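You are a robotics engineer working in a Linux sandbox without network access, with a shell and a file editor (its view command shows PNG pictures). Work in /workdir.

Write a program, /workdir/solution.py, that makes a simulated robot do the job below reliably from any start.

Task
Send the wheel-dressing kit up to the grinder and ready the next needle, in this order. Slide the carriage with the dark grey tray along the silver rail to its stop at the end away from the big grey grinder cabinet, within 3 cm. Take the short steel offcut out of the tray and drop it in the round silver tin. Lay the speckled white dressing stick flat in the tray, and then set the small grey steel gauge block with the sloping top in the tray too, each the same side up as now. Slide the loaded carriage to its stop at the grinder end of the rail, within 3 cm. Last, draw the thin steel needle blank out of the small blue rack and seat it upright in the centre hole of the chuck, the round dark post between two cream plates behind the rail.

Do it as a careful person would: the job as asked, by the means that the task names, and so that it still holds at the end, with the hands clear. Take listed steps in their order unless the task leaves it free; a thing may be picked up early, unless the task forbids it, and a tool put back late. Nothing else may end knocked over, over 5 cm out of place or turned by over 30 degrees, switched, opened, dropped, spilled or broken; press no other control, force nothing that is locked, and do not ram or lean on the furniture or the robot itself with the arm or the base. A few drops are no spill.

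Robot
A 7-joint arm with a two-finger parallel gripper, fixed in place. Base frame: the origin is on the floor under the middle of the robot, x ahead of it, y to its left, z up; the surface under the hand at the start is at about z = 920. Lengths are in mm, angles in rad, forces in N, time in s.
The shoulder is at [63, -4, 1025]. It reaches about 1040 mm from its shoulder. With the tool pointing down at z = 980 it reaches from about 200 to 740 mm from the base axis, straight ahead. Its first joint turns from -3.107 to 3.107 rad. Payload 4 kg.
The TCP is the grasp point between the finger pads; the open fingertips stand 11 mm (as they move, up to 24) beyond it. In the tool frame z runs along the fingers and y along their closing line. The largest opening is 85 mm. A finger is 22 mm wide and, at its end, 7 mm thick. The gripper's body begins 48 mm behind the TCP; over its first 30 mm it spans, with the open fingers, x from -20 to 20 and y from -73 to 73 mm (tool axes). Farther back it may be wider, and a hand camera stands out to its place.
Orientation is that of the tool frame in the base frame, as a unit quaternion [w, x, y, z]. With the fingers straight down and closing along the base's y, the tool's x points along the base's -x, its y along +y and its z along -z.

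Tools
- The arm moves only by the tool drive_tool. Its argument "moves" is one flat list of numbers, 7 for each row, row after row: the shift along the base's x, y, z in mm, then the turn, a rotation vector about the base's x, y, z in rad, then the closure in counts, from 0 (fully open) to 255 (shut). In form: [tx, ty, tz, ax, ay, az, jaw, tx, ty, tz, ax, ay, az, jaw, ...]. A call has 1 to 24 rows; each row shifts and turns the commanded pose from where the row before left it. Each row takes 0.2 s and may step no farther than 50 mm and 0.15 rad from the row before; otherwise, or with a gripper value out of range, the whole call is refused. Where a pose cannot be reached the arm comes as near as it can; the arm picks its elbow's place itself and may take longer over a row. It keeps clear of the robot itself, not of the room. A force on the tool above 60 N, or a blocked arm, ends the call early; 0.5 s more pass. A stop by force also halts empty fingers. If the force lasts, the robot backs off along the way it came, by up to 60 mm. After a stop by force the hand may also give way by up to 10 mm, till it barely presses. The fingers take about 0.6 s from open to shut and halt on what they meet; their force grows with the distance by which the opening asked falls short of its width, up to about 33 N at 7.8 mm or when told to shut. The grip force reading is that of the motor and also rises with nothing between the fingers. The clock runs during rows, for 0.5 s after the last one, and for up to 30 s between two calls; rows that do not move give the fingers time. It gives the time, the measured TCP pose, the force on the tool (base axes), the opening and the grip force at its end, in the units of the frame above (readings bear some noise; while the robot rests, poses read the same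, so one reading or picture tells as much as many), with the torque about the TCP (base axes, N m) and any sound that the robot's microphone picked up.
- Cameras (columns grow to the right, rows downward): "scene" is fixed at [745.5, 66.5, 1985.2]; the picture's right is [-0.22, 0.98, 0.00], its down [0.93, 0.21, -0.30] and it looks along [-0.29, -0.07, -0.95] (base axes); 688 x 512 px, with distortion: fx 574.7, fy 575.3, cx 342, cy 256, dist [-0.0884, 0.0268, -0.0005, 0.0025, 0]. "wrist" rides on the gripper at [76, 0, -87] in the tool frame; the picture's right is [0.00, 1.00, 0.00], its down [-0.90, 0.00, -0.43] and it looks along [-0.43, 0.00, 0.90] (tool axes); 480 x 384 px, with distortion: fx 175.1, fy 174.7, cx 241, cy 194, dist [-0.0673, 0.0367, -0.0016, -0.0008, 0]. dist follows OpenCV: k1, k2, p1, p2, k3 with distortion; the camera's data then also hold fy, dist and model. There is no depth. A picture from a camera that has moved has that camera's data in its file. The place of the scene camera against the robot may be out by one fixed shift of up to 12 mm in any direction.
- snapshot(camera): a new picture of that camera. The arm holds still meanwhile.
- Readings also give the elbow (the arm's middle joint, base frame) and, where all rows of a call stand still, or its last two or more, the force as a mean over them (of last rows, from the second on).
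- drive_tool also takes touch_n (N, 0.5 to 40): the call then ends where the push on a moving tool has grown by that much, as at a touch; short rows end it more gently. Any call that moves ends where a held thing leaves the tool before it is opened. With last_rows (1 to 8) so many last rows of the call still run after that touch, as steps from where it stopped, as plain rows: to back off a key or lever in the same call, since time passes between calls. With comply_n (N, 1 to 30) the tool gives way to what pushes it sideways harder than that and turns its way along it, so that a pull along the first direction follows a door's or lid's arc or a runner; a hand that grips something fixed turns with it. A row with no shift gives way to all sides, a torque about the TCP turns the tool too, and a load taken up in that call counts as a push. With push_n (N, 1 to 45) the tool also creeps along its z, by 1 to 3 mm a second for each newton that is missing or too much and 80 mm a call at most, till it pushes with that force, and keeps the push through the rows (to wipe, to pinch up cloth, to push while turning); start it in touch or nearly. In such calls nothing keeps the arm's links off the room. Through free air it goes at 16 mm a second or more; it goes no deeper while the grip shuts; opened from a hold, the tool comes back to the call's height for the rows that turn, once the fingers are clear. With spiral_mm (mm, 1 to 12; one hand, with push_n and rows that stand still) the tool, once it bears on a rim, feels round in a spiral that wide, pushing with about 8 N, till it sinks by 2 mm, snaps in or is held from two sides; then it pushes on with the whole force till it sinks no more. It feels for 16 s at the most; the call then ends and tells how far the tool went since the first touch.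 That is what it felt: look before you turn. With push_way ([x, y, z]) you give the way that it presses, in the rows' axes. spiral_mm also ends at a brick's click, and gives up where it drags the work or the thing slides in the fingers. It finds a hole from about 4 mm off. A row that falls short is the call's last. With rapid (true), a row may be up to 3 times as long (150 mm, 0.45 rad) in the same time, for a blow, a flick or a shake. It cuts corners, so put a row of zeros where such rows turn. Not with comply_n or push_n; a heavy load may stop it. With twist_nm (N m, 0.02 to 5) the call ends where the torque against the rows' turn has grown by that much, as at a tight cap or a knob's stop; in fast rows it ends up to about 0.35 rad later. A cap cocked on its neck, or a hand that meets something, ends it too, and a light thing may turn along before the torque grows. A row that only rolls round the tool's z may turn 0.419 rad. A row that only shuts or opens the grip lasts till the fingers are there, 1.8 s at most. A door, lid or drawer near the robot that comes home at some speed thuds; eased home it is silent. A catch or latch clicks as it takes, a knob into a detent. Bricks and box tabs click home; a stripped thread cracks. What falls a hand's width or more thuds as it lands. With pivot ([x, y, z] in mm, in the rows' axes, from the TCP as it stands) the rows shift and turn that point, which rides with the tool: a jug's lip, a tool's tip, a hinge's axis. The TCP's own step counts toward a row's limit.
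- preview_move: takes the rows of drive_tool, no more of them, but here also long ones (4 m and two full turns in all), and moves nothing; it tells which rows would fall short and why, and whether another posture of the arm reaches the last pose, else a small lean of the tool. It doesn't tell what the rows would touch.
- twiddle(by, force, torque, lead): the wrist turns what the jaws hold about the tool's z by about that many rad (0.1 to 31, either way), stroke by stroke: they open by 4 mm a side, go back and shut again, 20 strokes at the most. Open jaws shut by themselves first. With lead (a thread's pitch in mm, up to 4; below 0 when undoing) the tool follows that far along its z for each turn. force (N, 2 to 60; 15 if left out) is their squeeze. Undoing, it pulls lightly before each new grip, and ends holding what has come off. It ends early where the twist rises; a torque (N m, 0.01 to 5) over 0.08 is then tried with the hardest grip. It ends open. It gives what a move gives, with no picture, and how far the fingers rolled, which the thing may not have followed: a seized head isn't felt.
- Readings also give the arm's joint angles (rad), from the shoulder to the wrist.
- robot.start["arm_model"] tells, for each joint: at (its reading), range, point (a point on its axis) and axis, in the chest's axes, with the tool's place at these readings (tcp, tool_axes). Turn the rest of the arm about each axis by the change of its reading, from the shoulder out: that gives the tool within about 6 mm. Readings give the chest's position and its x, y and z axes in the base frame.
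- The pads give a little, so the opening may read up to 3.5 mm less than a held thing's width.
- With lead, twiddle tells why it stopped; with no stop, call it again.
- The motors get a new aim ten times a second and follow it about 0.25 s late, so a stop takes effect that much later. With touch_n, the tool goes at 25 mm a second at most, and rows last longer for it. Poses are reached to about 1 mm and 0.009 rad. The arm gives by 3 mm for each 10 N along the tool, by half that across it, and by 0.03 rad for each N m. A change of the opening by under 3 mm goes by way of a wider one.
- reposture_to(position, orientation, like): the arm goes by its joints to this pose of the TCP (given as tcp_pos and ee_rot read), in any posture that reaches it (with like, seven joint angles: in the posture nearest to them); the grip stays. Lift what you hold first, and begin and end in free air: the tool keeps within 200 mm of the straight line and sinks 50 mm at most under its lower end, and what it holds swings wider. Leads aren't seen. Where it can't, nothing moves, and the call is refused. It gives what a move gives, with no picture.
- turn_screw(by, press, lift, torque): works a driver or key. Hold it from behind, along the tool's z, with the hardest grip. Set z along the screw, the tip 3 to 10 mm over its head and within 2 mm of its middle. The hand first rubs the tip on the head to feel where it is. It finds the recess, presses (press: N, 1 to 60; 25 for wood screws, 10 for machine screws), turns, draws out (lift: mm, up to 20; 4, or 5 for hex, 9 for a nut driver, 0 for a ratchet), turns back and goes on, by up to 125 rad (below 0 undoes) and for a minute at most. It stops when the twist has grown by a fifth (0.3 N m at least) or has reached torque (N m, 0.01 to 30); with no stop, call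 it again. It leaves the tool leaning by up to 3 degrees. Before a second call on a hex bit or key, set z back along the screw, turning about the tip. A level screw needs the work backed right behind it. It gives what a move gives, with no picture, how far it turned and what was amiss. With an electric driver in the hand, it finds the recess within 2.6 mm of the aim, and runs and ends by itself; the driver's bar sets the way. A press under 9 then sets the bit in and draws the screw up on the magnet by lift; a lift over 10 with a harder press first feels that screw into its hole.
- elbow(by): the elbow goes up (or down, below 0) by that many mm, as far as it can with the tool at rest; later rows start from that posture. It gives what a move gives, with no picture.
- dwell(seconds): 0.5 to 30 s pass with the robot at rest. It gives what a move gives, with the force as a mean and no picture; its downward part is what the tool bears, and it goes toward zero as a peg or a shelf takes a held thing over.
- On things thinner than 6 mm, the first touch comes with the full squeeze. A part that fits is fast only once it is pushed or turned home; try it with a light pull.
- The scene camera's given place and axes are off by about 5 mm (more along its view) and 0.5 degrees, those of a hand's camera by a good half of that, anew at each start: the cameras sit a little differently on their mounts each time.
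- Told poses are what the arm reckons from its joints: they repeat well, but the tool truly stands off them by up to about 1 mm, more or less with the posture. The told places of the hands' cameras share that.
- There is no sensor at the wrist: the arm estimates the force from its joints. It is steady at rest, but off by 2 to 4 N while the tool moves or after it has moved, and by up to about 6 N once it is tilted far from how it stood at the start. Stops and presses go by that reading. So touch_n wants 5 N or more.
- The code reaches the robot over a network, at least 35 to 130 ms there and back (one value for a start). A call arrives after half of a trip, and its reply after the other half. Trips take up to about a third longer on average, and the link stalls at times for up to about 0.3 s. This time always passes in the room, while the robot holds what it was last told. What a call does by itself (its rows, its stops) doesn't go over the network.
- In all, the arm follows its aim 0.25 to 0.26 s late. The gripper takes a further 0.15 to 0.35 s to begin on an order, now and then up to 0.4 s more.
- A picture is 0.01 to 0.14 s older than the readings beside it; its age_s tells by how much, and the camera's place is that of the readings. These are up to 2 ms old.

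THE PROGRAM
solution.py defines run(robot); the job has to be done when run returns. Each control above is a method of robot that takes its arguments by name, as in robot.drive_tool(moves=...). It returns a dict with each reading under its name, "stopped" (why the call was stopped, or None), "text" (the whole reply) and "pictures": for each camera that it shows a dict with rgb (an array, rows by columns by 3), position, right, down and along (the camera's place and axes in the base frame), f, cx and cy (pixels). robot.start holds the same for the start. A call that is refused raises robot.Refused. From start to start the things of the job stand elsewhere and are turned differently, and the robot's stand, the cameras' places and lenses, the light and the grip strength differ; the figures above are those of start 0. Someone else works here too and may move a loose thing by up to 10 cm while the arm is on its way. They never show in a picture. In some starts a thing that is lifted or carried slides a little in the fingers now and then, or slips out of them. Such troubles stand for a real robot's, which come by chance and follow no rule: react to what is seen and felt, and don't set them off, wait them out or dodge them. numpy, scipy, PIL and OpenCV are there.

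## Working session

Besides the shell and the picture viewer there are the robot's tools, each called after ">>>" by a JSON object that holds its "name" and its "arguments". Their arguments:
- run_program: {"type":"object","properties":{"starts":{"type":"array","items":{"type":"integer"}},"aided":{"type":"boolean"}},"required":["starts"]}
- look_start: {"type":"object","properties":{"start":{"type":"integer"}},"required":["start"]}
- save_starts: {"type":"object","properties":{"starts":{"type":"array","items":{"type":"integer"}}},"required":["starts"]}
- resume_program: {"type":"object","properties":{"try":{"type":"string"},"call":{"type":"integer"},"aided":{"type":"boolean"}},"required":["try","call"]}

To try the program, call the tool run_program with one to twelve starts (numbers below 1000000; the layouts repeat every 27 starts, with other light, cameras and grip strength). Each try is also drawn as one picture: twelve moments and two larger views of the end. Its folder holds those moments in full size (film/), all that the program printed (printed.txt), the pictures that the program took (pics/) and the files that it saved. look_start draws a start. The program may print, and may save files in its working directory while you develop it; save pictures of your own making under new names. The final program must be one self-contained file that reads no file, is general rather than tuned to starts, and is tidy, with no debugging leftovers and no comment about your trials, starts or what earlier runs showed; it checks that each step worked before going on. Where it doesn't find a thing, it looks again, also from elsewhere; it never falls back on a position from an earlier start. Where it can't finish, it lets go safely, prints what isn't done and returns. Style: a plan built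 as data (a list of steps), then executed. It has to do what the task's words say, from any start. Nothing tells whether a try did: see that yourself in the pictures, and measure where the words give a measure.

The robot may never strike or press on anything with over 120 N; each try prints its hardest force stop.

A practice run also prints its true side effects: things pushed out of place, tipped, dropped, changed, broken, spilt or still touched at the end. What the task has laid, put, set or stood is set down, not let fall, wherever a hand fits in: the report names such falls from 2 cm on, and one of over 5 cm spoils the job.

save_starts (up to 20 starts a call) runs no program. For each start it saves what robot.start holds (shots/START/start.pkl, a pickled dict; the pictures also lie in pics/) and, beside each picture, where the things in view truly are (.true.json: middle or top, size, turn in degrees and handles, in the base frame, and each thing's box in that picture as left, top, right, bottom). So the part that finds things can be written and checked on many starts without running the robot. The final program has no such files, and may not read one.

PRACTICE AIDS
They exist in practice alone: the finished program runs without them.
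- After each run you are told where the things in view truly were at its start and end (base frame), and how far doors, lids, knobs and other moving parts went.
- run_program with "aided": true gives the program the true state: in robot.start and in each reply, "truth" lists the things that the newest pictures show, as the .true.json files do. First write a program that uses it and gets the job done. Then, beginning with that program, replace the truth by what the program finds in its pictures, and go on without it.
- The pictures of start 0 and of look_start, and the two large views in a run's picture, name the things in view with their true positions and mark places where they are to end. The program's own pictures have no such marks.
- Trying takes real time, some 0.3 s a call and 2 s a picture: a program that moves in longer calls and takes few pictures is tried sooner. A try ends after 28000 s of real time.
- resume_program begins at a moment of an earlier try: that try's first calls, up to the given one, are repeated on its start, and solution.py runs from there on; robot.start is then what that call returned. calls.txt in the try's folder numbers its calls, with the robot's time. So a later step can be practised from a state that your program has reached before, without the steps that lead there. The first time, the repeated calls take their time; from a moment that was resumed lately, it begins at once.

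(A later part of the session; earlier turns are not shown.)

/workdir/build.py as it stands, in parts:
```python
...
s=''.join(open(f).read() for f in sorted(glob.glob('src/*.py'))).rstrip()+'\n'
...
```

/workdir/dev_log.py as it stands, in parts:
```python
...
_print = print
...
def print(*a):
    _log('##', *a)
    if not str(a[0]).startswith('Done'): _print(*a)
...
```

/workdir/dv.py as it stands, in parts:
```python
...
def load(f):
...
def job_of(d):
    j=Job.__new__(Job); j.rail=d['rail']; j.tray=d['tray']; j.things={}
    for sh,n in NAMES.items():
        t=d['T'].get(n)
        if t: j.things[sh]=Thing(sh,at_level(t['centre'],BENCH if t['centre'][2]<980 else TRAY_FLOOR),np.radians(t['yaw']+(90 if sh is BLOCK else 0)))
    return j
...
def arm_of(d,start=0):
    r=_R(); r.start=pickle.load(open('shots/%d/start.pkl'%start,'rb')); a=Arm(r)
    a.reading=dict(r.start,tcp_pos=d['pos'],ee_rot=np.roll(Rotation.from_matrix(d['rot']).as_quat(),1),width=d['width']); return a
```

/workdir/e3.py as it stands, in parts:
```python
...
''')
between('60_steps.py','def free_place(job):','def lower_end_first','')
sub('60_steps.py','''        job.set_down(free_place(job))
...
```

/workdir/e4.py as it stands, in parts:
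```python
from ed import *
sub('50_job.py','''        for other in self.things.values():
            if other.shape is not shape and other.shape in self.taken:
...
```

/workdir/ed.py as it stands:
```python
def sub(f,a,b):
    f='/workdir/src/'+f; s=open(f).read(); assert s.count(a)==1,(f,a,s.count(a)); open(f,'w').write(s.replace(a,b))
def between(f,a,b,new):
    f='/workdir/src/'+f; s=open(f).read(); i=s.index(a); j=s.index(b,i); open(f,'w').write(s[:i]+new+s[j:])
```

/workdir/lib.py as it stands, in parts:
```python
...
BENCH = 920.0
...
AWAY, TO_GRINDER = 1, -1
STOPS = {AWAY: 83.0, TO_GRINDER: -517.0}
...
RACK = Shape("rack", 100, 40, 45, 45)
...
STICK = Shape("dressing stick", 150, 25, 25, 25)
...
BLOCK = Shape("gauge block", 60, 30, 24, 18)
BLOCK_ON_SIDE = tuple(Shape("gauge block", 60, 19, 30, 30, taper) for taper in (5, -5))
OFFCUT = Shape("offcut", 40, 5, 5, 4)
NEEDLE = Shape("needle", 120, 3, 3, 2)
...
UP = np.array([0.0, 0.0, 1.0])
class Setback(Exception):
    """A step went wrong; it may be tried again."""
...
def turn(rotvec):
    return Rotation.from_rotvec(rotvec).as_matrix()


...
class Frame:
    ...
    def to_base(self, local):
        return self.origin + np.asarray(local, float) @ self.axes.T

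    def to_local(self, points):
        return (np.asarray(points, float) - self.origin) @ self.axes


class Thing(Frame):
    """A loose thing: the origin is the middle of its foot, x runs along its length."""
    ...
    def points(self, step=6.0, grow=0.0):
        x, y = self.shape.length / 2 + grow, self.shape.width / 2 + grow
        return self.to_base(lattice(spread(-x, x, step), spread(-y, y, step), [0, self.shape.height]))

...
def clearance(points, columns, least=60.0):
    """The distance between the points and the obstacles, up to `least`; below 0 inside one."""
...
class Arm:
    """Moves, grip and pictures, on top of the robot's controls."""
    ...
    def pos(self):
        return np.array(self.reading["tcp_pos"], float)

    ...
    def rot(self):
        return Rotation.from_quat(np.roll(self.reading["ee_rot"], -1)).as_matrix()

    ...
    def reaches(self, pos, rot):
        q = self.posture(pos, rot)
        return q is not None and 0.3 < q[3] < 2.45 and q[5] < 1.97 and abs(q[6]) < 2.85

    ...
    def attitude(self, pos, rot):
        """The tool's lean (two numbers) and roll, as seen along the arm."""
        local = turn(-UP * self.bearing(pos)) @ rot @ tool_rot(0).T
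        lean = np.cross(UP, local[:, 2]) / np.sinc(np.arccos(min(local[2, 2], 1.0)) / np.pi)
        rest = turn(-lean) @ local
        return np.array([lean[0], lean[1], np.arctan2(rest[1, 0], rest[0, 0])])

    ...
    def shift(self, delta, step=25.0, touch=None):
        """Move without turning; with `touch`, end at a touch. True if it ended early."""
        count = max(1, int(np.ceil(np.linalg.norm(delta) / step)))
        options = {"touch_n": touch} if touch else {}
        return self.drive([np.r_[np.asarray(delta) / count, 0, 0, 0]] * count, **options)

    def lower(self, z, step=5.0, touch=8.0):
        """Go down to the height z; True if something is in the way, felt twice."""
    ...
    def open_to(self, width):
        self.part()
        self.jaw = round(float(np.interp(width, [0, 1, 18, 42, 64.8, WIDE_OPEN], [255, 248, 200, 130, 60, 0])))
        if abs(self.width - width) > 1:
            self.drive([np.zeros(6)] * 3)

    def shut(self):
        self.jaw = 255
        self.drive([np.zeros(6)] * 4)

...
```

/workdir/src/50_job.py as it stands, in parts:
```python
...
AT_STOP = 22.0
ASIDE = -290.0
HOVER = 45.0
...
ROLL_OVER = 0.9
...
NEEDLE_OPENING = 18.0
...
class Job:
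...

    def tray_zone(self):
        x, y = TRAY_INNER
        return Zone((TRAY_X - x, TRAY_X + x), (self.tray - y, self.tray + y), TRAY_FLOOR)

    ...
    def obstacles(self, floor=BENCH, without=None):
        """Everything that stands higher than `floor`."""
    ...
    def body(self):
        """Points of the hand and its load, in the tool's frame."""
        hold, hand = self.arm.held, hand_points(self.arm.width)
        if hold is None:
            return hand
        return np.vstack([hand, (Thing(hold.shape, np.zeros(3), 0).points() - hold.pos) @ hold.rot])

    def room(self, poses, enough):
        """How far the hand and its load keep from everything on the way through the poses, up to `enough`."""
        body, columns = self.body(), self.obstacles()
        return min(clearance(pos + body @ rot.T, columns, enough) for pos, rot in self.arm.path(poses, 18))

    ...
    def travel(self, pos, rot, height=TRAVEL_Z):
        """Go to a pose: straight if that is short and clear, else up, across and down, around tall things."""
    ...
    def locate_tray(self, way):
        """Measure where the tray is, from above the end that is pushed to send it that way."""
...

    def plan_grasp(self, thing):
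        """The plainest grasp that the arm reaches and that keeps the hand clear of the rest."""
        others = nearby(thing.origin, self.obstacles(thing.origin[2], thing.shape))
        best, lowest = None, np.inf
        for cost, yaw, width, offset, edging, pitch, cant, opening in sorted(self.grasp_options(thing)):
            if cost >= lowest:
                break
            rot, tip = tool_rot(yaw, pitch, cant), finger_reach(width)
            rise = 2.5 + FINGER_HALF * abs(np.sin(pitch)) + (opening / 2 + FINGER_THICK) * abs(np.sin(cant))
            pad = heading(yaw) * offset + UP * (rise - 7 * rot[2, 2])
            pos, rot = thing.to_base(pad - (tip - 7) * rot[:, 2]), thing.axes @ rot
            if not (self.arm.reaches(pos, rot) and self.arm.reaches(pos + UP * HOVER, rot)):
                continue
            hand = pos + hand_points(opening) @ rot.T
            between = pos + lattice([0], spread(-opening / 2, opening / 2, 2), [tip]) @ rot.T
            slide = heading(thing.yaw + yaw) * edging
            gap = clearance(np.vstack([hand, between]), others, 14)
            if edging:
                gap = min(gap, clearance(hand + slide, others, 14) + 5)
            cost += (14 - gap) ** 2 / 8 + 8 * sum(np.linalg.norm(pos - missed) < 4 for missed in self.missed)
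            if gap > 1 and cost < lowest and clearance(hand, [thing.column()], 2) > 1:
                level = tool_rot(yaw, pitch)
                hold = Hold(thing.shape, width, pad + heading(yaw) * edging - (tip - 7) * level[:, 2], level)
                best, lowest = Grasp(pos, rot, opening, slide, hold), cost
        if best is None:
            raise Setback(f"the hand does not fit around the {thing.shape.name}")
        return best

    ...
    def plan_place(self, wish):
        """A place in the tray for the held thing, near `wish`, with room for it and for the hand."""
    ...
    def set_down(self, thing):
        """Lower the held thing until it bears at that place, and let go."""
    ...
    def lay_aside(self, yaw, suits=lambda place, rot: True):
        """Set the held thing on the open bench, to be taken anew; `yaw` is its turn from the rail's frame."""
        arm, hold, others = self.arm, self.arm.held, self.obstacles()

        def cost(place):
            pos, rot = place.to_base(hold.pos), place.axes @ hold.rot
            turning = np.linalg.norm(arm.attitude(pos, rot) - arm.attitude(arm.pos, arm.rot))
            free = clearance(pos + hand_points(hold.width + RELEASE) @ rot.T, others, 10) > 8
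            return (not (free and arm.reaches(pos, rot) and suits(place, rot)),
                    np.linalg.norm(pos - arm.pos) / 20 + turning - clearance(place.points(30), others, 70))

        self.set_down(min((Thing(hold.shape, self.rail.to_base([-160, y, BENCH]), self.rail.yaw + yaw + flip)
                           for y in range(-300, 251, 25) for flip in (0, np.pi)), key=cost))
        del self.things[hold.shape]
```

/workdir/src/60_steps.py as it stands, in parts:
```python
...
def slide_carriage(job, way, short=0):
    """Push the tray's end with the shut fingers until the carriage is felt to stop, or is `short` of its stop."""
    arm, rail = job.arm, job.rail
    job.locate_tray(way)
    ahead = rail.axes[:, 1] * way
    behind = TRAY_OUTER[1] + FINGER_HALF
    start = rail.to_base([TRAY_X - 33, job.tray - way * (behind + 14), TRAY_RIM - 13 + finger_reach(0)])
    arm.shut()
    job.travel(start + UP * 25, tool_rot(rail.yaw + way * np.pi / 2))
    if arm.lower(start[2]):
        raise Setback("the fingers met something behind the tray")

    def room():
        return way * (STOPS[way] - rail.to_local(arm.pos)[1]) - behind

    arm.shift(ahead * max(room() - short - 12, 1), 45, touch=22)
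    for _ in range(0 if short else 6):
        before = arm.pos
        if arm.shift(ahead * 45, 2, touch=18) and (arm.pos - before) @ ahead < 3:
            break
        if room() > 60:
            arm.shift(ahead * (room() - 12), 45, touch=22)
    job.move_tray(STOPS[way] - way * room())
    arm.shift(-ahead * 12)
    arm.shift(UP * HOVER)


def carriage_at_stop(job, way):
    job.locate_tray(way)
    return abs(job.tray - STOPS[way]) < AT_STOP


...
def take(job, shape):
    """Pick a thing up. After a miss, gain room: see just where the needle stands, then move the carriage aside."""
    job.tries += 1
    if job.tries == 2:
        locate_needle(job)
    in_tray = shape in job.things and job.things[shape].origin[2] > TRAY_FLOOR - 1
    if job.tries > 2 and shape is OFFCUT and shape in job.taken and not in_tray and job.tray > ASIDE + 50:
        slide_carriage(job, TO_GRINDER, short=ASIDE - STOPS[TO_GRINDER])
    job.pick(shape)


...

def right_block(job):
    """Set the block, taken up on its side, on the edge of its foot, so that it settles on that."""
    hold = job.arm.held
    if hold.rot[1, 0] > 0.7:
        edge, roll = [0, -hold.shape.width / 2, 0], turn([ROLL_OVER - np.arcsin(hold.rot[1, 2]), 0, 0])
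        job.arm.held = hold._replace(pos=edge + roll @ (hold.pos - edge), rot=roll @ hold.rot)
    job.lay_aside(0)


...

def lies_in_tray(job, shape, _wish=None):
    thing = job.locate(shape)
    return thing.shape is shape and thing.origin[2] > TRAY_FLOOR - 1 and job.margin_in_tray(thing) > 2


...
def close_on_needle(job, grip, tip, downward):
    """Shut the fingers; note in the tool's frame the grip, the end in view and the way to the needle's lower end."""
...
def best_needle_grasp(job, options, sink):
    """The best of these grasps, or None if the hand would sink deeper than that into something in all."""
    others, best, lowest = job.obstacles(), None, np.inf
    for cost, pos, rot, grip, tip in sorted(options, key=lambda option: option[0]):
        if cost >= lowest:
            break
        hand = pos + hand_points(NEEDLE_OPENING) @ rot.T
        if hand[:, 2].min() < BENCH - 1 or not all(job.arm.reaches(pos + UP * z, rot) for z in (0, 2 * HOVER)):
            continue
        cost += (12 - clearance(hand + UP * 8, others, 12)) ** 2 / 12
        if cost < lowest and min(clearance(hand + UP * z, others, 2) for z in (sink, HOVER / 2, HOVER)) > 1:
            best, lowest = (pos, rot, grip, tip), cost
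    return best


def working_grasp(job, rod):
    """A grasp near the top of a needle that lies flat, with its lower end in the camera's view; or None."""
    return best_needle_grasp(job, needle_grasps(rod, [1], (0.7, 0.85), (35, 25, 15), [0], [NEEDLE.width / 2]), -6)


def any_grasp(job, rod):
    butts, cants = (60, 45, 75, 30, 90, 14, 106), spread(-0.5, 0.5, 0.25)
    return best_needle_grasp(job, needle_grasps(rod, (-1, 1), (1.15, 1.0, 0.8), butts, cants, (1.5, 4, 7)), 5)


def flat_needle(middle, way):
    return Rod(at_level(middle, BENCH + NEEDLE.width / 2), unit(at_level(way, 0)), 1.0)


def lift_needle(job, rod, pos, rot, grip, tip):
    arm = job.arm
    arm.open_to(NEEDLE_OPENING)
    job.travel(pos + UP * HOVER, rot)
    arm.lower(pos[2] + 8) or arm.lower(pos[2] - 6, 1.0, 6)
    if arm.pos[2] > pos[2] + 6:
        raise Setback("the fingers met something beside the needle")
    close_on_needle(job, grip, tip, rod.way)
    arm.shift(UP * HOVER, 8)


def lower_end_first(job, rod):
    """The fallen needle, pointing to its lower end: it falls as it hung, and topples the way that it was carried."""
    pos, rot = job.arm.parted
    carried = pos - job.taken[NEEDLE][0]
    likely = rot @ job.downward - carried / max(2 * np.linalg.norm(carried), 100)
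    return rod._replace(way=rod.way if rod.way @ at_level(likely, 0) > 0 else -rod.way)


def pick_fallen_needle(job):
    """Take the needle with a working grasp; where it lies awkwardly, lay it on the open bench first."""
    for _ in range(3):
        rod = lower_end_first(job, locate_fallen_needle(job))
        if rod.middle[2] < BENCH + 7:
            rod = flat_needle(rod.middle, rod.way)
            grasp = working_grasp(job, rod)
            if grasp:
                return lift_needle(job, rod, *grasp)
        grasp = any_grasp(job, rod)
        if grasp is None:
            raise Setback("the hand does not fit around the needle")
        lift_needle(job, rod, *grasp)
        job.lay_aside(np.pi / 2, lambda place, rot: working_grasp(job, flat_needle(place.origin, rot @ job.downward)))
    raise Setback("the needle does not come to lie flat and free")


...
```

```bash
cd /workdir && cat > e5.py <<'E'
from ed import *
between('60_steps.py','def lift_needle','def lower_end_first','''def lift_needle(job, rod, pos, rot, grip, tip):
    """Come down astride the needle; the fingers bear lightly on what it lies on, lest they ride over it."""
    arm = job.arm
    arm.open_to(NEEDLE_OPENING)
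    job.travel(pos + UP * HOVER, rot)
    job.missed.append(pos)
    touched = arm.lower(pos[2] + 8) or arm.lower(pos[2] - 6, 1.0, 6)
    if arm.pos[2] > pos[2] + 6:
        raise Setback("the fingers met something beside the needle")
    if touched:
        arm.shift(-UP * 2.3)
    close_on_needle(job, grip, tip, rod.way)
    arm.shift(UP * HOVER, 8)


''')
sub('60_steps.py','''        cost += (12 - clearance(hand + UP * 8, others, 12)) ** 2 / 12
''','''        cost += (12 - clearance(hand + UP * 8, others, 12)) ** 2 / 12 + 8 * job.misses_near(pos, 20)
''')
sub('60_steps.py','''            if grasp:
                return lift_needle''','''            if grasp and len(job.missed) < 2:
                return lift_needle''')
sub('50_job.py','''8 * sum(np.linalg.norm(pos - missed) < 4 for missed in self.missed)''','''8 * self.misses_near(pos, 4)''')
sub('50_job.py','''    def plan_grasp(self, thing):''','''    def misses_near(self, pos, reach):
        return sum(np.linalg.norm(pos - missed) < reach for missed in self.missed)

    def plan_grasp(self, thing):''')
between('50_job.py','''        arm, hold, others = self.arm, self.arm.held, self.obstacles()

        def cost(place)''','''        del self.things[hold.shape]''','''        arm, hold, body, others = self.arm, self.arm.held, self.body(), self.obstacles()

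        def pose(place):
            return place.to_base(hold.pos), place.axes @ hold.rot

        def cost(place):
            turning = np.linalg.norm(arm.attitude(*pose(place)) - arm.attitude(arm.pos, arm.rot))
            return np.linalg.norm(place.origin - arm.pos) / 20 + turning - clearance(place.points(30), others, 70)

        def free(pos, rot):
            return arm.reaches(pos, rot) and clearance(pos + body @ rot.T, others, 15) > 14

        places = [Thing(hold.shape, self.rail.to_base([x, y, BENCH]), self.rail.yaw + yaw + flip)
                  for x, y, flip in product((-160, -120, -210), range(-300, 301, 25), (0, np.pi))]
        places = sorted((place for place in places if free(*pose(place))), key=cost)
        if not places:
            raise Setback(f"there is no room on the bench for the {hold.shape.name}")
        self.set_down(next((place for place in places if suits(place, pose(place)[1])), places[0]))
''')
E
python3 e5.py && cat > dev_drop.py <<'E'
ATTEMPTS = 6
PLAN = PLAN[:2] + PLAN[3:]
_drive = Arm.drive; _once = []
def _drive2(s, steps, **k):
    if s.held and s.held.shape is NEEDLE and not _once and np.linalg.norm(np.sum(steps, 0)[:2]) > 60:
        _once.append(1); rng = np.random.default_rng(int(abs(s.robot.start['tcp_pos'][1]) * 10) + int(s.robot.start['pictures']['scene']['position'][2] * 10))
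        n = rng.integers(len(steps) - 2); steps = steps[:n + 5]
        s.reading = s.robot.drive_tool(moves=[float(v) for i, st in enumerate(steps[:24]) for v in (*st, 255 if i < n else 225)])
        _print('DROP at', s.pos); s.shut()
    return _drive(s, steps, **k)
Arm.drive = _drive2
E
python3 build.py dev_log.py dev_drop.py && cat > t27.py <<'E'
from dv import *
import time
d=load('runs/031_start79/v241.pkl'); j=job_of(d); j.arm=arm_of(d,79); j.taken={NEEDLE:0}; j.missed=[]
j.things={RACK:Thing(RACK,[450,164,920],0)}
rod=flat_needle([565,89,922],[.05,1,0]); pos,rot,grip,tip=any_grasp(j,rod)
j.arm.reading=dict(j.arm.reading,tcp_pos=pos,ee_rot=np.roll(Rotation.from_matrix(rot).as_quat(),1),width=3.)
j.close_on=lambda h:setattr(j.arm,'held',h); close_on_needle(j,grip,tip,rod.way)
def sd(t): print(j.rail.to_local(t.origin),t.yaw); j.things[NEEDLE]=t
j.set_down=sd; t=time.time()
j.lay_aside(np.pi / 2, lambda place, rot: working_grasp(j, flat_needle(place.origin, rot @ j.downward))); print(time.time()-t)
E
python3 t27.py
```

```text
[-160. -175.  920.] 4.713106866211099
0.7189188003540039
```

>>> {"name": "run_program", "arguments": {"starts": [83,86,88,89,90,91,92,93], "aided": true}}

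```text
start 83: the program ran to its end; ended at 457 s after 282 calls; force stops 0; side effects: none; picture: runs/036_start83/film.png
truly, at the start (base frame, mm): shuttle carriage middle [583.0, -100.0, 978.0], slid to 250.0 (shut 0.0, open 600.0); steel offcut middle [580.0, -120.0, 986.0], turned 0.0 degrees; scrap tin middle [451.0, -137.0, 945.0], turned 16.0 degrees; white dressing stick middle [444.0, 212.0, 932.0], turned -108.0 degrees; shuttle tray top [581.0, -100.0, 984.0], turned -90.0 degrees; angle gauge block middle [428.0, 393.0, 932.0], turned -85.0 degrees; needle blank middle [366.0, 62.0, 986.0], turned -90.0 degrees; index chuck bore top [685.0, 167.0, 1000.0], turned -90.0 degrees; blue needle rack middle [400.0, 64.0, 942.0], turned 0.0 degrees; needle pallet middle [711.0, -22.0, 1196.0], turned -90.0 degrees; needle pallet middle [710.0, -21.0, 1176.0], turned -91.0 degrees; needle pallet middle [711.0, -23.0, 1155.0], turned -90.0 degrees; needle pallet middle [710.0, -22.0, 1135.0], turned -90.0 degrees; needle pallet middle [711.0, -21.0, 1114.0], turned -91.0 degrees; needle pallet middle [710.0, -23.0, 1094.0], turned -90.0 degrees; needle pallet middle [711.0, -22.0, 1073.0], turned -90.0 degrees
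truly, at the end (base frame, mm): shuttle carriage middle [583.0, -350.0, 978.0], slid to -0.0 (shut 0.0, open 600.0); steel offcut middle [580.0, -370.0, 986.0], turned 0.0 degrees; scrap tin middle [451.0, -137.0, 945.0], turned 16.0 degrees; white dressing stick middle [561.0, -325.0, 996.0], turned -90.0 degrees; shuttle tray top [581.0, -350.0, 984.0], turned -90.0 degrees; angle gauge block middle [589.0, -427.0, 996.0], turned -90.0 degrees; needle blank middle [683.0, 167.0, 1059.0], turned 18.0 degrees; index chuck bore top [685.0, 167.0, 1000.0], turned -90.0 degrees; blue needle rack middle [401.0, 64.0, 942.0], turned 0.0 degrees; index chuck middle [685.0, 167.0, 1006.0], turned to 0.0 degrees (shut 0.0, open 240.0); needle pallet middle [710.0, -21.0, 1176.0], turned -91.0 degrees; needle pallet middle [710.0, -22.0, 1135.0], turned -90.0 degrees; needle pallet middle [711.0, -23.0, 1155.0], turned -90.0 degrees; needle pallet middle [711.0, -22.0, 1196.0], turned -90.0 degrees; needle pallet middle [711.0, -21.0, 1114.0], turned -91.0 degrees; needle pallet middle [710.0, -23.0, 1094.0], turned -90.0 degrees
truly, parts that move: shuttle carriage slides from 0 (shut) to 600 (open) mm: 250 at the start, -0 to 600 on the way, -0 at the end; index chuck turns from 0 (shut) to 240 (open) degrees: 0 at the start, 0 to 0 on the way, 0 at the end; white index wheel turns from 0 (shut) to 240 (open) degrees: 0 at the start, 0 to 0 on the way, 0 at the end; speed switch turns from 0 (shut) to 90 (open) degrees: 0 at the start, 0 to 0 on the way, 0 at the end; mode switch turns from 0 (shut) to 90 (open) degrees: 0 at the start, 0 to 0 on the way, 0 at the end
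DROP at [ 489.9  138.4 1080.4]
seat the needle in the chuck: the needle slipped out of the fingers
seat the needle in the chuck: the fingers did not close on the needle
seat the needle in the chuck: the needle slipped out of the fingers

start 86: the program ran to its end; ended at 379 s after 194 calls; force stops 0; side effects: none; picture: runs/036_start86/film.png
truly, at the start (base frame, mm): shuttle carriage middle [583.0, -100.0, 978.0], slid to 250.0 (shut 0.0, open 600.0); steel offcut middle [580.0, -120.0, 986.0], turned 0.0 degrees; scrap tin middle [400.0, -89.0, 945.0], turned -78.0 degrees; white dressing stick middle [496.0, 375.0, 932.0], turned 99.0 degrees; shuttle tray top [581.0, -100.0, 984.0], turned -90.0 degrees; angle gauge block middle [363.0, 308.0, 932.0], turned -178.0 degrees; needle blank middle [406.0, 98.0, 986.0], turned -90.0 degrees; index chuck bore top [685.0, 167.0, 1000.0], turned -90.0 degrees; mode switch middle [165.0, -373.0, 1000.0], turned to 0.0 degrees (shut 0.0, open 90.0); needle pallet middle [710.0, -21.0, 1176.0], turned -91.0 degrees; needle pallet middle [711.0, -22.0, 1196.0], turned -90.0 degrees; needle pallet middle [711.0, -23.0, 1155.0], turned -90.0 degrees; needle pallet middle [710.0, -22.0, 1135.0], turned -90.0 degrees; needle pallet middle [711.0, -21.0, 1114.0], turned -91.0 degrees; needle pallet middle [710.0, -23.0, 1094.0], turned -90.0 degrees; sponge middle [712.0, -300.0, 936.0]
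truly, at the end (base frame, mm): shuttle carriage middle [583.0, -350.0, 978.0], slid to -0.0 (shut 0.0, open 600.0); steel offcut middle [582.0, -370.0, 986.0], turned 0.0 degrees; scrap tin middle [400.0, -89.0, 945.0], turned -78.0 degrees; white dressing stick middle [559.0, -327.0, 996.0], turned -90.0 degrees; shuttle tray top [581.0, -350.0, 984.0], turned -90.0 degrees; angle gauge block middle [591.0, -428.0, 996.0], turned 90.0 degrees; needle blank middle [684.0, 167.0, 1059.0], turned -140.0 degrees; index chuck bore top [685.0, 167.0, 1000.0], turned -90.0 degrees; blue needle rack middle [440.0, 100.0, 942.0], turned 0.0 degrees; index chuck middle [685.0, 167.0, 1006.0], turned to 0.0 degrees (shut 0.0, open 240.0); needle pallet middle [710.0, -21.0, 1176.0], turned -91.0 degrees; needle pallet middle [710.0, -22.0, 1135.0], turned -90.0 degrees; needle pallet middle [711.0, -23.0, 1155.0], turned -90.0 degrees; needle pallet middle [711.0, -22.0, 1196.0], turned -90.0 degrees; needle pallet middle [711.0, -21.0, 1114.0], turned -91.0 degrees; needle pallet middle [710.0, -23.0, 1094.0], turned -90.0 degrees
truly, parts that move: shuttle carriage slides from 0 (shut) to 600 (open) mm: 250 at the start, -0 to 600 on the way, -0 at the end; mode switch turns from 0 (shut) to 90 (open) degrees: 0 at the start, 0 to 0 on the way, 0 at the end; start button slides from 0 (shut) to 4 (open) mm: -0 at the start, -0 to -0 on the way, -0 at the end; speed switch turns from 0 (shut) to 90 (open) degrees: 0 at the start, 0 to 0 on the way, 0 at the end; index chuck turns from 0 (shut) to 240 (open) degrees: 0 at the start, 0 to 0 on the way, 0 at the end; white index wheel turns from 0 (shut) to 240 (open) degrees: 0 at the start, 0 to 0 on the way, 0 at the end
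DROP at [ 530.1  164.5 1079.2]
seat the needle in the chuck: the needle slipped out of the fingers

start 88: the program ran to its end; ended at 448 s after 276 calls; force stops 0; side effects: none; picture: runs/036_start88/film.png
truly, at the start (base frame, mm): shuttle carriage middle [533.0, -100.0, 978.0], slid to 250.0 (shut 0.0, open 600.0); steel offcut middle [530.0, -120.0, 986.0], turned 0.0 degrees; scrap tin middle [395.0, 33.0, 945.0], turned -84.0 degrees; white dressing stick middle [379.0, 335.0, 932.0], turned 39.0 degrees; shuttle tray top [531.0, -100.0, 984.0], turned -90.0 degrees; angle gauge block middle [283.0, 193.0, 932.0], turned 167.0 degrees; index chuck bore top [635.0, 167.0, 1000.0], turned -90.0 degrees; blue needle rack middle [350.0, 126.0, 942.0], turned 0.0 degrees; needle pallet middle [661.0, -22.0, 1196.0], turned -90.0 degrees; needle pallet middle [660.0, -21.0, 1176.0], turned -91.0 degrees; needle pallet middle [661.0, -23.0, 1155.0], turned -90.0 degrees; needle pallet middle [660.0, -22.0, 1135.0], turned -90.0 degrees; needle pallet middle [661.0, -21.0, 1114.0], turned -91.0 degrees; needle pallet middle [660.0, -23.0, 1094.0], turned -90.0 degrees; index chuck middle [635.0, 167.0, 1006.0], turned to 0.0 degrees (shut 0.0, open 240.0); needle pallet middle [661.0, -22.0, 1073.0], turned -90.0 degrees
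truly, at the end (base frame, mm): shuttle carriage middle [533.0, -350.0, 978.0], slid to -0.0 (shut 0.0, open 600.0); scrap tin middle [395.0, 33.0, 945.0], turned -84.0 degrees; white dressing stick middle [512.0, -325.0, 996.0], turned 90.0 degrees; shuttle tray top [531.0, -350.0, 984.0], turned -90.0 degrees; angle gauge block middle [543.0, -428.0, 996.0], turned 90.0 degrees; needle blank middle [635.0, 169.0, 1059.0], turned 104.0 degrees; index chuck bore top [635.0, 167.0, 1000.0], turned -90.0 degrees; blue needle rack middle [350.0, 126.0, 942.0], turned 0.0 degrees; index chuck middle [635.0, 167.0, 1006.0], turned to 0.0 degrees (shut 0.0, open 240.0); needle pallet middle [660.0, -21.0, 1176.0], turned -91.0 degrees; needle pallet middle [660.0, -22.0, 1135.0], turned -90.0 degrees; needle pallet middle [661.0, -23.0, 1155.0], turned -90.0 degrees; needle pallet middle [661.0, -22.0, 1196.0], turned -90.0 degrees; needle pallet middle [661.0, -21.0, 1114.0], turned -91.0 degrees; needle pallet middle [660.0, -23.0, 1094.0], turned -90.0 degrees; white index wheel middle [604.0, 368.0, 975.0], turned to 0.0 degrees (shut 0.0, open 240.0)
truly, parts that move: shuttle carriage slides from 0 (shut) to 600 (open) mm: 250 at the start, -0 to 600 on the way, -0 at the end; index chuck turns from 0 (shut) to 240 (open) degrees: 0 at the start, 0 to 0 on the way, 0 at the end; white index wheel turns from 0 (shut) to 240 (open) degrees: 0 at the start, 0 to 0 on the way, 0 at the end; speed switch turns from 0 (shut) to 90 (open) degrees: 0 at the start, 0 to 0 on the way, 0 at the end; mode switch turns from 0 (shut) to 90 (open) degrees: 0 at the start, 0 to 0 on the way, 0 at the end; start button slides from 0 (shut) to 4 (open) mm: -0 at the start, -0 to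 -0 on the way, -0 at the end
DROP at [ 445.8  164.3 1079.2]
seat the needle in the chuck: the needle slipped out of the fingers
seat the needle in the chuck: the needle slipped out of the fingers
seat the needle in the chuck: the needle slipped out of the fingers

start 89: the program ran to its end; ended at 165 s after 59 calls; force stops 0; side effects: none; picture: runs/036_start89/film.png
truly, at the start (base frame, mm): shuttle carriage middle [583.0, -50.0, 978.0], slid to 250.0 (shut 0.0, open 600.0); steel offcut middle [580.0, -70.0, 986.0], turned 0.0 degrees; scrap tin middle [313.0, 128.0, 945.0], turned -176.0 degrees; white dressing stick middle [403.0, 329.0, 932.0], turned 145.0 degrees; shuttle tray top [581.0, -50.0, 984.0], turned -90.0 degrees; angle gauge block middle [442.0, 491.0, 932.0], turned 11.0 degrees; needle blank middle [410.0, 148.0, 986.0], turned -90.0 degrees; index chuck bore top [685.0, 217.0, 1000.0], turned -90.0 degrees; needle pallet middle [710.0, 29.0, 1176.0], turned -91.0 degrees; needle pallet middle [711.0, 28.0, 1196.0], turned -90.0 degrees; needle pallet middle [711.0, 27.0, 1155.0], turned -90.0 degrees; needle pallet middle [710.0, 28.0, 1135.0], turned -90.0 degrees; needle pallet middle [711.0, 29.0, 1114.0], turned -91.0 degrees; needle pallet middle [710.0, 27.0, 1094.0], turned -90.0 degrees; start button middle [163.0, -328.0, 1220.0], slid to -0.0 (shut 0.0, open 4.0); needle pallet middle [711.0, 28.0, 1073.0], turned -90.0 degrees
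truly, at the end (base frame, mm): shuttle carriage middle [583.0, 300.0, 978.0], slid to 600.0 (shut 0.0, open 600.0); steel offcut middle [580.0, 280.0, 986.0], turned 0.0 degrees; scrap tin middle [313.0, 128.0, 945.0], turned -176.0 degrees; white dressing stick middle [495.0, 324.0, 932.0], turned 90.0 degrees; shuttle tray top [581.0, 300.0, 984.0], turned -90.0 degrees; angle gauge block middle [442.0, 491.0, 932.0], turned 11.0 degrees; needle blank middle [410.0, 148.0, 986.0], turned -90.0 degrees; index chuck bore top [685.0, 217.0, 1000.0], turned -90.0 degrees; blue needle rack middle [444.0, 150.0, 942.0], turned 0.0 degrees; index chuck middle [685.0, 217.0, 1006.0], turned to 0.0 degrees (shut 0.0, open 240.0); needle pallet middle [710.0, 29.0, 1176.0], turned -91.0 degrees; needle pallet middle [710.0, 28.0, 1135.0], turned -90.0 degrees; needle pallet middle [711.0, 27.0, 1155.0], turned -90.0 degrees; needle pallet middle [711.0, 28.0, 1196.0], turned -90.0 degrees; needle pallet middle [711.0, 29.0, 1114.0], turned -91.0 degrees; needle pallet middle [710.0, 27.0, 1094.0], turned -90.0 degrees
truly, parts that move: shuttle carriage slides from 0 (shut) to 600 (open) mm: 250 at the start, 250 to 600 on the way, 600 at the end; start button slides from 0 (shut) to 4 (open) mm: -0 at the start, -0 to -0 on the way, -0 at the end; speed switch turns from 0 (shut) to 90 (open) degrees: 0 at the start, 0 to 0 on the way, 0 at the end; stop button slides from 0 (shut) to 4 (open) mm: -0 at the start, -0 to -0 on the way, -0 at the end; mode switch turns from 0 (shut) to 90 (open) degrees: 0 at the start, 0 to 0 on the way, 0 at the end; index chuck turns from 0 (shut) to 240 (open) degrees: 0 at the start, 0 to 0 on the way, 0 at the end; white index wheel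 turns from 0 (shut) to 240 (open) degrees: 0 at the start, 0 to 0 on the way, 0 at the end
lay the dressing stick in the tray: the dressing stick slipped out of the fingers
lay the dressing stick in the tray: the hand does not fit around the dressing stick
lay the dressing stick in the tray: the hand does not fit around the dressing stick
lay the dressing stick in the tray: the hand does not fit around the dressing stick
lay the dressing stick in the tray: the hand does not fit around the dressing stick
lay the dressing stick in the tray: the hand does not fit around the dressing stick
Not done: lay the dressing stick in the tray; set the gauge block in the tray; slide the carriage to its stop at the grinder; seat the needle in the chuck; take the hand away

start 90: the program ran to its end; ended at 360 s after 185 calls; force stops 0; side effects: none; picture: runs/036_start90/film.png
truly, at the start (base frame, mm): shuttle carriage middle [533.0, -100.0, 978.0], slid to 250.0 (shut 0.0, open 600.0); steel offcut middle [530.0, -120.0, 986.0], turned 0.0 degrees; scrap tin middle [265.0, -173.0, 945.0], turned 16.0 degrees; white dressing stick middle [312.0, 68.0, 932.0], turned -6.0 degrees; shuttle tray top [531.0, -100.0, 984.0], turned -90.0 degrees; angle gauge block middle [388.0, 436.0, 932.0], turned 81.0 degrees; needle blank middle [316.0, 139.0, 986.0], turned -90.0 degrees; index chuck bore top [635.0, 167.0, 1000.0], turned -90.0 degrees; blue needle rack middle [350.0, 141.0, 942.0], turned 0.0 degrees; index chuck middle [635.0, 167.0, 1006.0], turned to 0.0 degrees (shut 0.0, open 240.0); needle pallet middle [660.0, -21.0, 1176.0], turned -91.0 degrees; needle pallet middle [661.0, -22.0, 1196.0], turned -90.0 degrees; needle pallet middle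 [661.0, -23.0, 1155.0], turned -90.0 degrees; needle pallet middle [660.0, -22.0, 1135.0], turned -90.0 degrees; needle pallet middle [661.0, -21.0, 1114.0], turned -91.0 degrees; needle pallet middle [660.0, -23.0, 1094.0], turned -90.0 degrees
truly, at the end (base frame, mm): shuttle carriage middle [533.0, -350.0, 978.0], slid to -0.0 (shut 0.0, open 600.0); steel offcut middle [531.0, -369.0, 986.0], turned 0.0 degrees; scrap tin middle [265.0, -173.0, 945.0], turned 16.0 degrees; white dressing stick middle [511.0, -326.0, 996.0], turned 90.0 degrees; shuttle tray top [531.0, -350.0, 984.0], turned -90.0 degrees; angle gauge block middle [541.0, -427.0, 996.0], turned 90.0 degrees; needle blank middle [633.0, 167.0, 1059.0], turned -53.0 degrees; index chuck bore top [635.0, 167.0, 1000.0], turned -90.0 degrees; blue needle rack middle [350.0, 140.0, 942.0], turned 1.0 degrees; index chuck middle [635.0, 167.0, 1006.0], turned to 0.0 degrees (shut 0.0, open 240.0); needle pallet middle [660.0, -21.0, 1176.0], turned -91.0 degrees; needle pallet middle [660.0, -22.0, 1135.0], turned -90.0 degrees; needle pallet middle [661.0, -23.0, 1155.0], turned -90.0 degrees; needle pallet middle [661.0, -22.0, 1196.0], turned -90.0 degrees; needle pallet middle [661.0, -21.0, 1114.0], turned -91.0 degrees; needle pallet middle [660.0, -23.0, 1094.0], turned -90.0 degrees
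truly, parts that move: shuttle carriage slides from 0 (shut) to 600 (open) mm: 250 at the start, -0 to 600 on the way, -0 at the end; index chuck turns from 0 (shut) to 240 (open) degrees: 0 at the start, 0 to 0 on the way, 0 at the end; white index wheel turns from 0 (shut) to 240 (open) degrees: 0 at the start, 0 to 0 on the way, 0 at the end; speed switch turns from 0 (shut) to 90 (open) degrees: 0 at the start, 0 to 0 on the way, 0 at the end; mode switch turns from 0 (shut) to 90 (open) degrees: 0 at the start, 0 to 0 on the way, 0 at the end; start button slides from 0 (shut) to 4 (open) mm: -0 at the start, -0 to -0 on the way, -0 at the end
DROP at [ 408.6  159.9 1080.4]
seat the needle in the chuck: the needle slipped out of the fingers

start 91: the program ran to its end; ended at 289 s after 142 calls; force stops 0; side effects: none; picture: runs/036_start91/film.png
truly, at the start (base frame, mm): shuttle carriage middle [533.0, -100.0, 978.0], slid to 250.0 (shut 0.0, open 600.0); steel offcut middle [530.0, -120.0, 986.0], turned 0.0 degrees; scrap tin middle [265.0, 30.0, 945.0], turned -64.0 degrees; white dressing stick middle [362.0, 284.0, 932.0], turned 90.0 degrees; shuttle tray top [531.0, -100.0, 984.0], turned -90.0 degrees; angle gauge block middle [431.0, 249.0, 932.0], turned -142.0 degrees; needle blank middle [316.0, 157.0, 986.0], turned -90.0 degrees; index chuck bore top [635.0, 167.0, 1000.0], turned -90.0 degrees; blue needle rack middle [350.0, 159.0, 942.0], turned 0.0 degrees; index chuck middle [635.0, 167.0, 1006.0], turned to 0.0 degrees (shut 0.0, open 240.0); white index wheel middle [604.0, 368.0, 975.0], turned to 0.0 degrees (shut 0.0, open 240.0); needle pallet middle [660.0, -21.0, 1176.0], turned -91.0 degrees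; needle pallet middle [661.0, -22.0, 1196.0], turned -90.0 degrees; needle pallet middle [661.0, -23.0, 1155.0], turned -90.0 degrees; needle pallet middle [660.0, -22.0, 1135.0], turned -90.0 degrees; needle pallet middle [661.0, -21.0, 1114.0], turned -91.0 degrees
truly, at the end (base frame, mm): shuttle carriage middle [533.0, -350.0, 978.0], slid to -0.0 (shut 0.0, open 600.0); steel offcut middle [530.0, -370.0, 986.0], turned 0.0 degrees; scrap tin middle [265.0, 30.0, 945.0], turned -64.0 degrees; white dressing stick middle [512.0, -326.0, 996.0], turned 90.0 degrees; shuttle tray top [531.0, -350.0, 984.0], turned -90.0 degrees; angle gauge block middle [523.0, -433.0, 996.0], turned -90.0 degrees; needle blank middle [634.0, 167.0, 1059.0], turned -107.0 degrees; index chuck bore top [635.0, 167.0, 1000.0], turned -90.0 degrees; blue needle rack middle [350.0, 159.0, 942.0], turned 0.0 degrees; index chuck middle [635.0, 167.0, 1006.0], turned to 0.0 degrees (shut 0.0, open 240.0); needle pallet middle [660.0, -21.0, 1176.0], turned -91.0 degrees; needle pallet middle [660.0, -22.0, 1135.0], turned -90.0 degrees; needle pallet middle [661.0, -23.0, 1155.0], turned -90.0 degrees; needle pallet middle [661.0, -22.0, 1196.0], turned -90.0 degrees; needle pallet middle [661.0, -21.0, 1114.0], turned -91.0 degrees; white index wheel middle [604.0, 368.0, 975.0], turned to 0.0 degrees (shut 0.0, open 240.0)
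truly, parts that move: shuttle carriage slides from 0 (shut) to 600 (open) mm: 250 at the start, -0 to 600 on the way, -0 at the end; index chuck turns from 0 (shut) to 240 (open) degrees: 0 at the start, 0 to 0 on the way, 0 at the end; white index wheel turns from 0 (shut) to 240 (open) degrees: 0 at the start, 0 to 0 on the way, 0 at the end; mode switch turns from 0 (shut) to 90 (open) degrees: 0 at the start, 0 to 0 on the way, 0 at the end; speed switch turns from 0 (shut) to 90 (open) degrees: 0 at the start, 0 to 0 on the way, 0 at the end
DROP at [ 371.7  167.5 1079.6]
seat the needle in the chuck: the needle slipped out of the fingers

start 92: the program ran to its end; ended at 366 s after 190 calls; force stops 0; side effects: none; picture: runs/036_start92/film.png
truly, at the start (base frame, mm): shuttle carriage middle [583.0, -150.0, 978.0], slid to 250.0 (shut 0.0, open 600.0); steel offcut middle [580.0, -170.0, 986.0], turned 0.0 degrees; scrap tin middle [413.0, -258.0, 945.0], turned 126.0 degrees; white dressing stick middle [374.0, 169.0, 932.0], turned -133.0 degrees; shuttle tray top [581.0, -150.0, 984.0], turned -90.0 degrees; angle gauge block middle [303.0, 317.0, 932.0], turned -73.0 degrees; index chuck bore top [685.0, 117.0, 1000.0], turned -90.0 degrees; blue needle rack middle [368.0, 50.0, 942.0], turned 0.0 degrees; needle pallet middle [710.0, -71.0, 1176.0], turned -91.0 degrees; needle pallet middle [711.0, -72.0, 1196.0], turned -90.0 degrees; needle pallet middle [711.0, -73.0, 1155.0], turned -90.0 degrees; needle pallet middle [710.0, -72.0, 1135.0], turned -90.0 degrees; needle pallet middle [711.0, -71.0, 1114.0], turned -91.0 degrees; index chuck middle [685.0, 117.0, 1006.0], turned to 0.0 degrees (shut 0.0, open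 240.0); needle pallet middle [710.0, -73.0, 1094.0], turned -90.0 degrees; needle pallet middle [711.0, -72.0, 1073.0], turned -90.0 degrees
truly, at the end (base frame, mm): shuttle carriage middle [583.0, -400.0, 978.0], slid to -0.0 (shut 0.0, open 600.0); steel offcut middle [580.0, -420.0, 986.0], turned 0.0 degrees; scrap tin middle [413.0, -258.0, 945.0], turned 126.0 degrees; white dressing stick middle [560.0, -376.0, 996.0], turned -90.0 degrees; shuttle tray top [581.0, -400.0, 984.0], turned -90.0 degrees; angle gauge block middle [588.0, -479.0, 996.0], turned -90.0 degrees; needle blank middle [685.0, 117.0, 1059.0], turned -39.0 degrees; index chuck bore top [685.0, 117.0, 1000.0], turned -90.0 degrees; blue needle rack middle [369.0, 50.0, 942.0], turned -1.0 degrees; index chuck middle [685.0, 117.0, 1006.0], turned to 0.0 degrees (shut 0.0, open 240.0); needle pallet middle [710.0, -71.0, 1176.0], turned -91.0 degrees; needle pallet middle [710.0, -72.0, 1135.0], turned -90.0 degrees; needle pallet middle [711.0, -73.0, 1155.0], turned -90.0 degrees; needle pallet middle [711.0, -72.0, 1196.0], turned -90.0 degrees; needle pallet middle [711.0, -71.0, 1114.0], turned -91.0 degrees; needle pallet middle [710.0, -73.0, 1094.0], turned -90.0 degrees
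truly, parts that move: shuttle carriage slides from 0 (shut) to 600 (open) mm: 250 at the start, -0 to 600 on the way, -0 at the end; index chuck turns from 0 (shut) to 240 (open) degrees: 0 at the start, 0 to 0 on the way, 0 at the end; speed switch turns from 0 (shut) to 90 (open) degrees: 0 at the start, 0 to 0 on the way, 0 at the end; white index wheel turns from 0 (shut) to 240 (open) degrees: 0 at the start, 0 to 0 on the way, 0 at the end; mode switch turns from 0 (shut) to 90 (open) degrees: 0 at the start, 0 to 0 on the way, 0 at the end
DROP at [ 521.8  121.8 1079.8]
seat the needle in the chuck: the needle slipped out of the fingers

start 93: the program ran to its end; ended at 501 s after 244 calls; force stops 0; side effects: none; picture: runs/036_start93/film.png
truly, at the start (base frame, mm): shuttle carriage middle [583.0, -150.0, 978.0], slid to 250.0 (shut 0.0, open 600.0); steel offcut middle [580.0, -170.0, 986.0], turned 0.0 degrees; scrap tin middle [350.0, -66.0, 945.0], turned 155.0 degrees; white dressing stick middle [397.0, 456.0, 932.0], turned -11.0 degrees; shuttle tray top [581.0, -150.0, 984.0], turned -90.0 degrees; angle gauge block middle [355.0, 196.0, 932.0], turned 86.0 degrees; needle blank middle [366.0, 93.0, 986.0], turned -90.0 degrees; index chuck bore top [685.0, 117.0, 1000.0], turned -90.0 degrees; blue needle rack middle [400.0, 95.0, 942.0], turned 0.0 degrees; needle pallet middle [710.0, -71.0, 1176.0], turned -91.0 degrees; needle pallet middle [711.0, -72.0, 1196.0], turned -90.0 degrees; needle pallet middle [711.0, -73.0, 1155.0], turned -90.0 degrees; needle pallet middle [710.0, -72.0, 1135.0], turned -90.0 degrees; index chuck middle [685.0, 117.0, 1006.0], turned to 0.0 degrees (shut 0.0, open 240.0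); needle pallet middle [711.0, -71.0, 1114.0], turned -91.0 degrees; needle pallet middle [710.0, -73.0, 1094.0], turned -90.0 degrees
truly, at the end (base frame, mm): shuttle carriage middle [583.0, -400.0, 978.0], slid to -0.0 (shut 0.0, open 600.0); steel offcut middle [582.0, -420.0, 986.0], turned 0.0 degrees; scrap tin middle [350.0, -66.0, 945.0], turned 155.0 degrees; white dressing stick middle [561.0, -375.0, 996.0], turned 90.0 degrees; shuttle tray top [581.0, -400.0, 984.0], turned -90.0 degrees; angle gauge block middle [591.0, -479.0, 996.0], turned 90.0 degrees; needle blank middle [685.0, 117.0, 1059.0], turned 118.0 degrees; index chuck bore top [685.0, 117.0, 1000.0], turned -90.0 degrees; blue needle rack middle [400.0, 95.0, 942.0], turned 0.0 degrees; index chuck middle [685.0, 117.0, 1006.0], turned to 0.0 degrees (shut 0.0, open 240.0); needle pallet middle [710.0, -71.0, 1176.0], turned -91.0 degrees; needle pallet middle [710.0, -72.0, 1135.0], turned -90.0 degrees; needle pallet middle [711.0, -73.0, 1155.0], turned -90.0 degrees; needle pallet middle [711.0, -72.0, 1196.0], turned -90.0 degrees; needle pallet middle [711.0, -71.0, 1114.0], turned -91.0 degrees; needle pallet middle [710.0, -73.0, 1094.0], turned -90.0 degrees
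truly, parts that move: shuttle carriage slides from 0 (shut) to 600 (open) mm: 250 at the start, -0 to 600 on the way, -0 at the end; index chuck turns from 0 (shut) to 240 (open) degrees: 0 at the start, 0 to 0 on the way, 0 at the end; white index wheel turns from 0 (shut) to 240 (open) degrees: 0 at the start, 0 to 0 on the way, 0 at the end; speed switch turns from 0 (shut) to 90 (open) degrees: 0 at the start, 0 to 0 on the way, 0 at the end; mode switch turns from 0 (shut) to 90 (open) degrees: 0 at the start, 0 to 0 on the way, 0 at the end; start button slides from 0 (shut) to 4 (open) mm: -0 at the start, -0 to -0 on the way, -0 at the end
lay the dressing stick in the tray: the dressing stick slipped out of the fingers
lay the dressing stick in the tray: the dressing stick slipped out of the fingers
set the gauge block in the tray: the gauge block slipped out of the fingers
DROP at [ 502.2  121.5 1079.1]
seat the needle in the chuck: the needle slipped out of the fingers
```

```bash
cd /workdir && cat > e6.py <<'E'
from ed import *
sub('60_steps.py','''job.tries > 2 and shape is OFFCUT and shape in job.taken and not in_tray''','''job.tries > 2 and not in_tray''')
sub('60_steps.py','''    job.locate_tray(way)
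    return abs(job.tray - STOPS[way]) < AT_STOP
''','''    job.locate_tray(way)
    return job.tray_at(way)
''')
sub('50_job.py','''    def tray_zone(self):''','''    def tray_at(self, way):
        return abs(self.tray - STOPS[way]) < AT_STOP

    def tray_zone(self):''')
between('60_steps.py','def right_block(','def lies_in_tray','''def rolled_over(hold):
    """The hold that sets a block, taken up on its side, on the edge of its foot, so that it settles on that."""
    edge, roll = [0, -hold.shape.width / 2, 0], turn([ROLL_OVER - np.arcsin(hold.rot[1, 2]), 0, 0])
    return hold._replace(pos=edge + roll @ (hold.pos - edge), rot=roll @ hold.rot)


def load_tray(job, shape, wish):
    """Put a thing in the tray; by way of the open bench if it lay on its side or the carriage had to make room."""
    arm = job.arm
    for _ in range(3):
        if not arm.held:
            if job.tries == 0 and not job.tray_at(AWAY):
                slide_carriage(job, AWAY)
                if not carriage_at_stop(job, AWAY):
                    raise Setback("the carriage is not back at its stop")
            take(job, shape)
        if arm.held.shape is shape and job.tray_at(AWAY):
            return job.set_down(job.plan_place(wish))
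        if arm.held.shape in BLOCK_ON_SIDE and arm.held.rot[1, 0] > 0.7:
            arm.held = rolled_over(arm.held)
        job.lay_aside(np.pi / 2 if arm.held.shape is shape else 0)
    raise Setback(f"the {shape.name} does not come to lie upright and free")


''')
E
python3 e6.py && python3 build.py dev_log.py && cat > t31.py <<'E'
from dv import *
d=load('runs/031_start79/v241.pkl'); j=job_of(d); j.arm=arm_of(d,79); j.taken={}; j.missed=[]; j.mouth=np.array([416,162,965.])
j.things={RACK:Thing(RACK,[450,164,920],0)}
for shape in (STICK,BLOCK,BLOCK_ON_SIDE[0]):
  for tray in (83,ASIDE):
    j.tray=tray
    for a in (0,.15,.4):
        s=''
        for x in range(-70,-115,-4):
            t=Thing(shape,j.rail.to_base([x,120,BENCH]),np.pi/2+a)
            if j.rail.to_local(t.points())[:,0].max()>-56: s+=' '; continue
            try: j.plan_grasp(t); s+='o'
            except Setback: s+='X'
        print(shape.name,tray,a,s,sep='\t')
E
time python3 t31.py
```

```text
dressing stick	83	0	XXXXXXXXoooo
dressing stick	83	0.15	   XXXoooooo
dressing stick	83	0.4	       ooooo
dressing stick	-290.0	0	XXXooooooooo
dressing stick	-290.0	0.15	   ooooooooo
dressing stick	-290.0	0.4	       ooooo
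gauge block	83	0	 ooooooooooo
gauge block	83	0.15	  oooooooooo
gauge block	83	0.4	   ooooooooo
gauge block	-290.0	0	 ooooooooooo
gauge block	-290.0	0.15	  oooooooooo
gauge block	-290.0	0.4	   ooooooooo
gauge block	83	0	oooooooooooo
gauge block	83	0.15	Xooooooooooo
gauge block	83	0.4	  XXoooooooo
gauge block	-290.0	0	oooooooooooo
gauge block	-290.0	0.15	oooooooooooo
gauge block	-290.0	0.4	  oooooooooo
real	3m39.597s
user	3m15.836s
sys	0m0.177s
```

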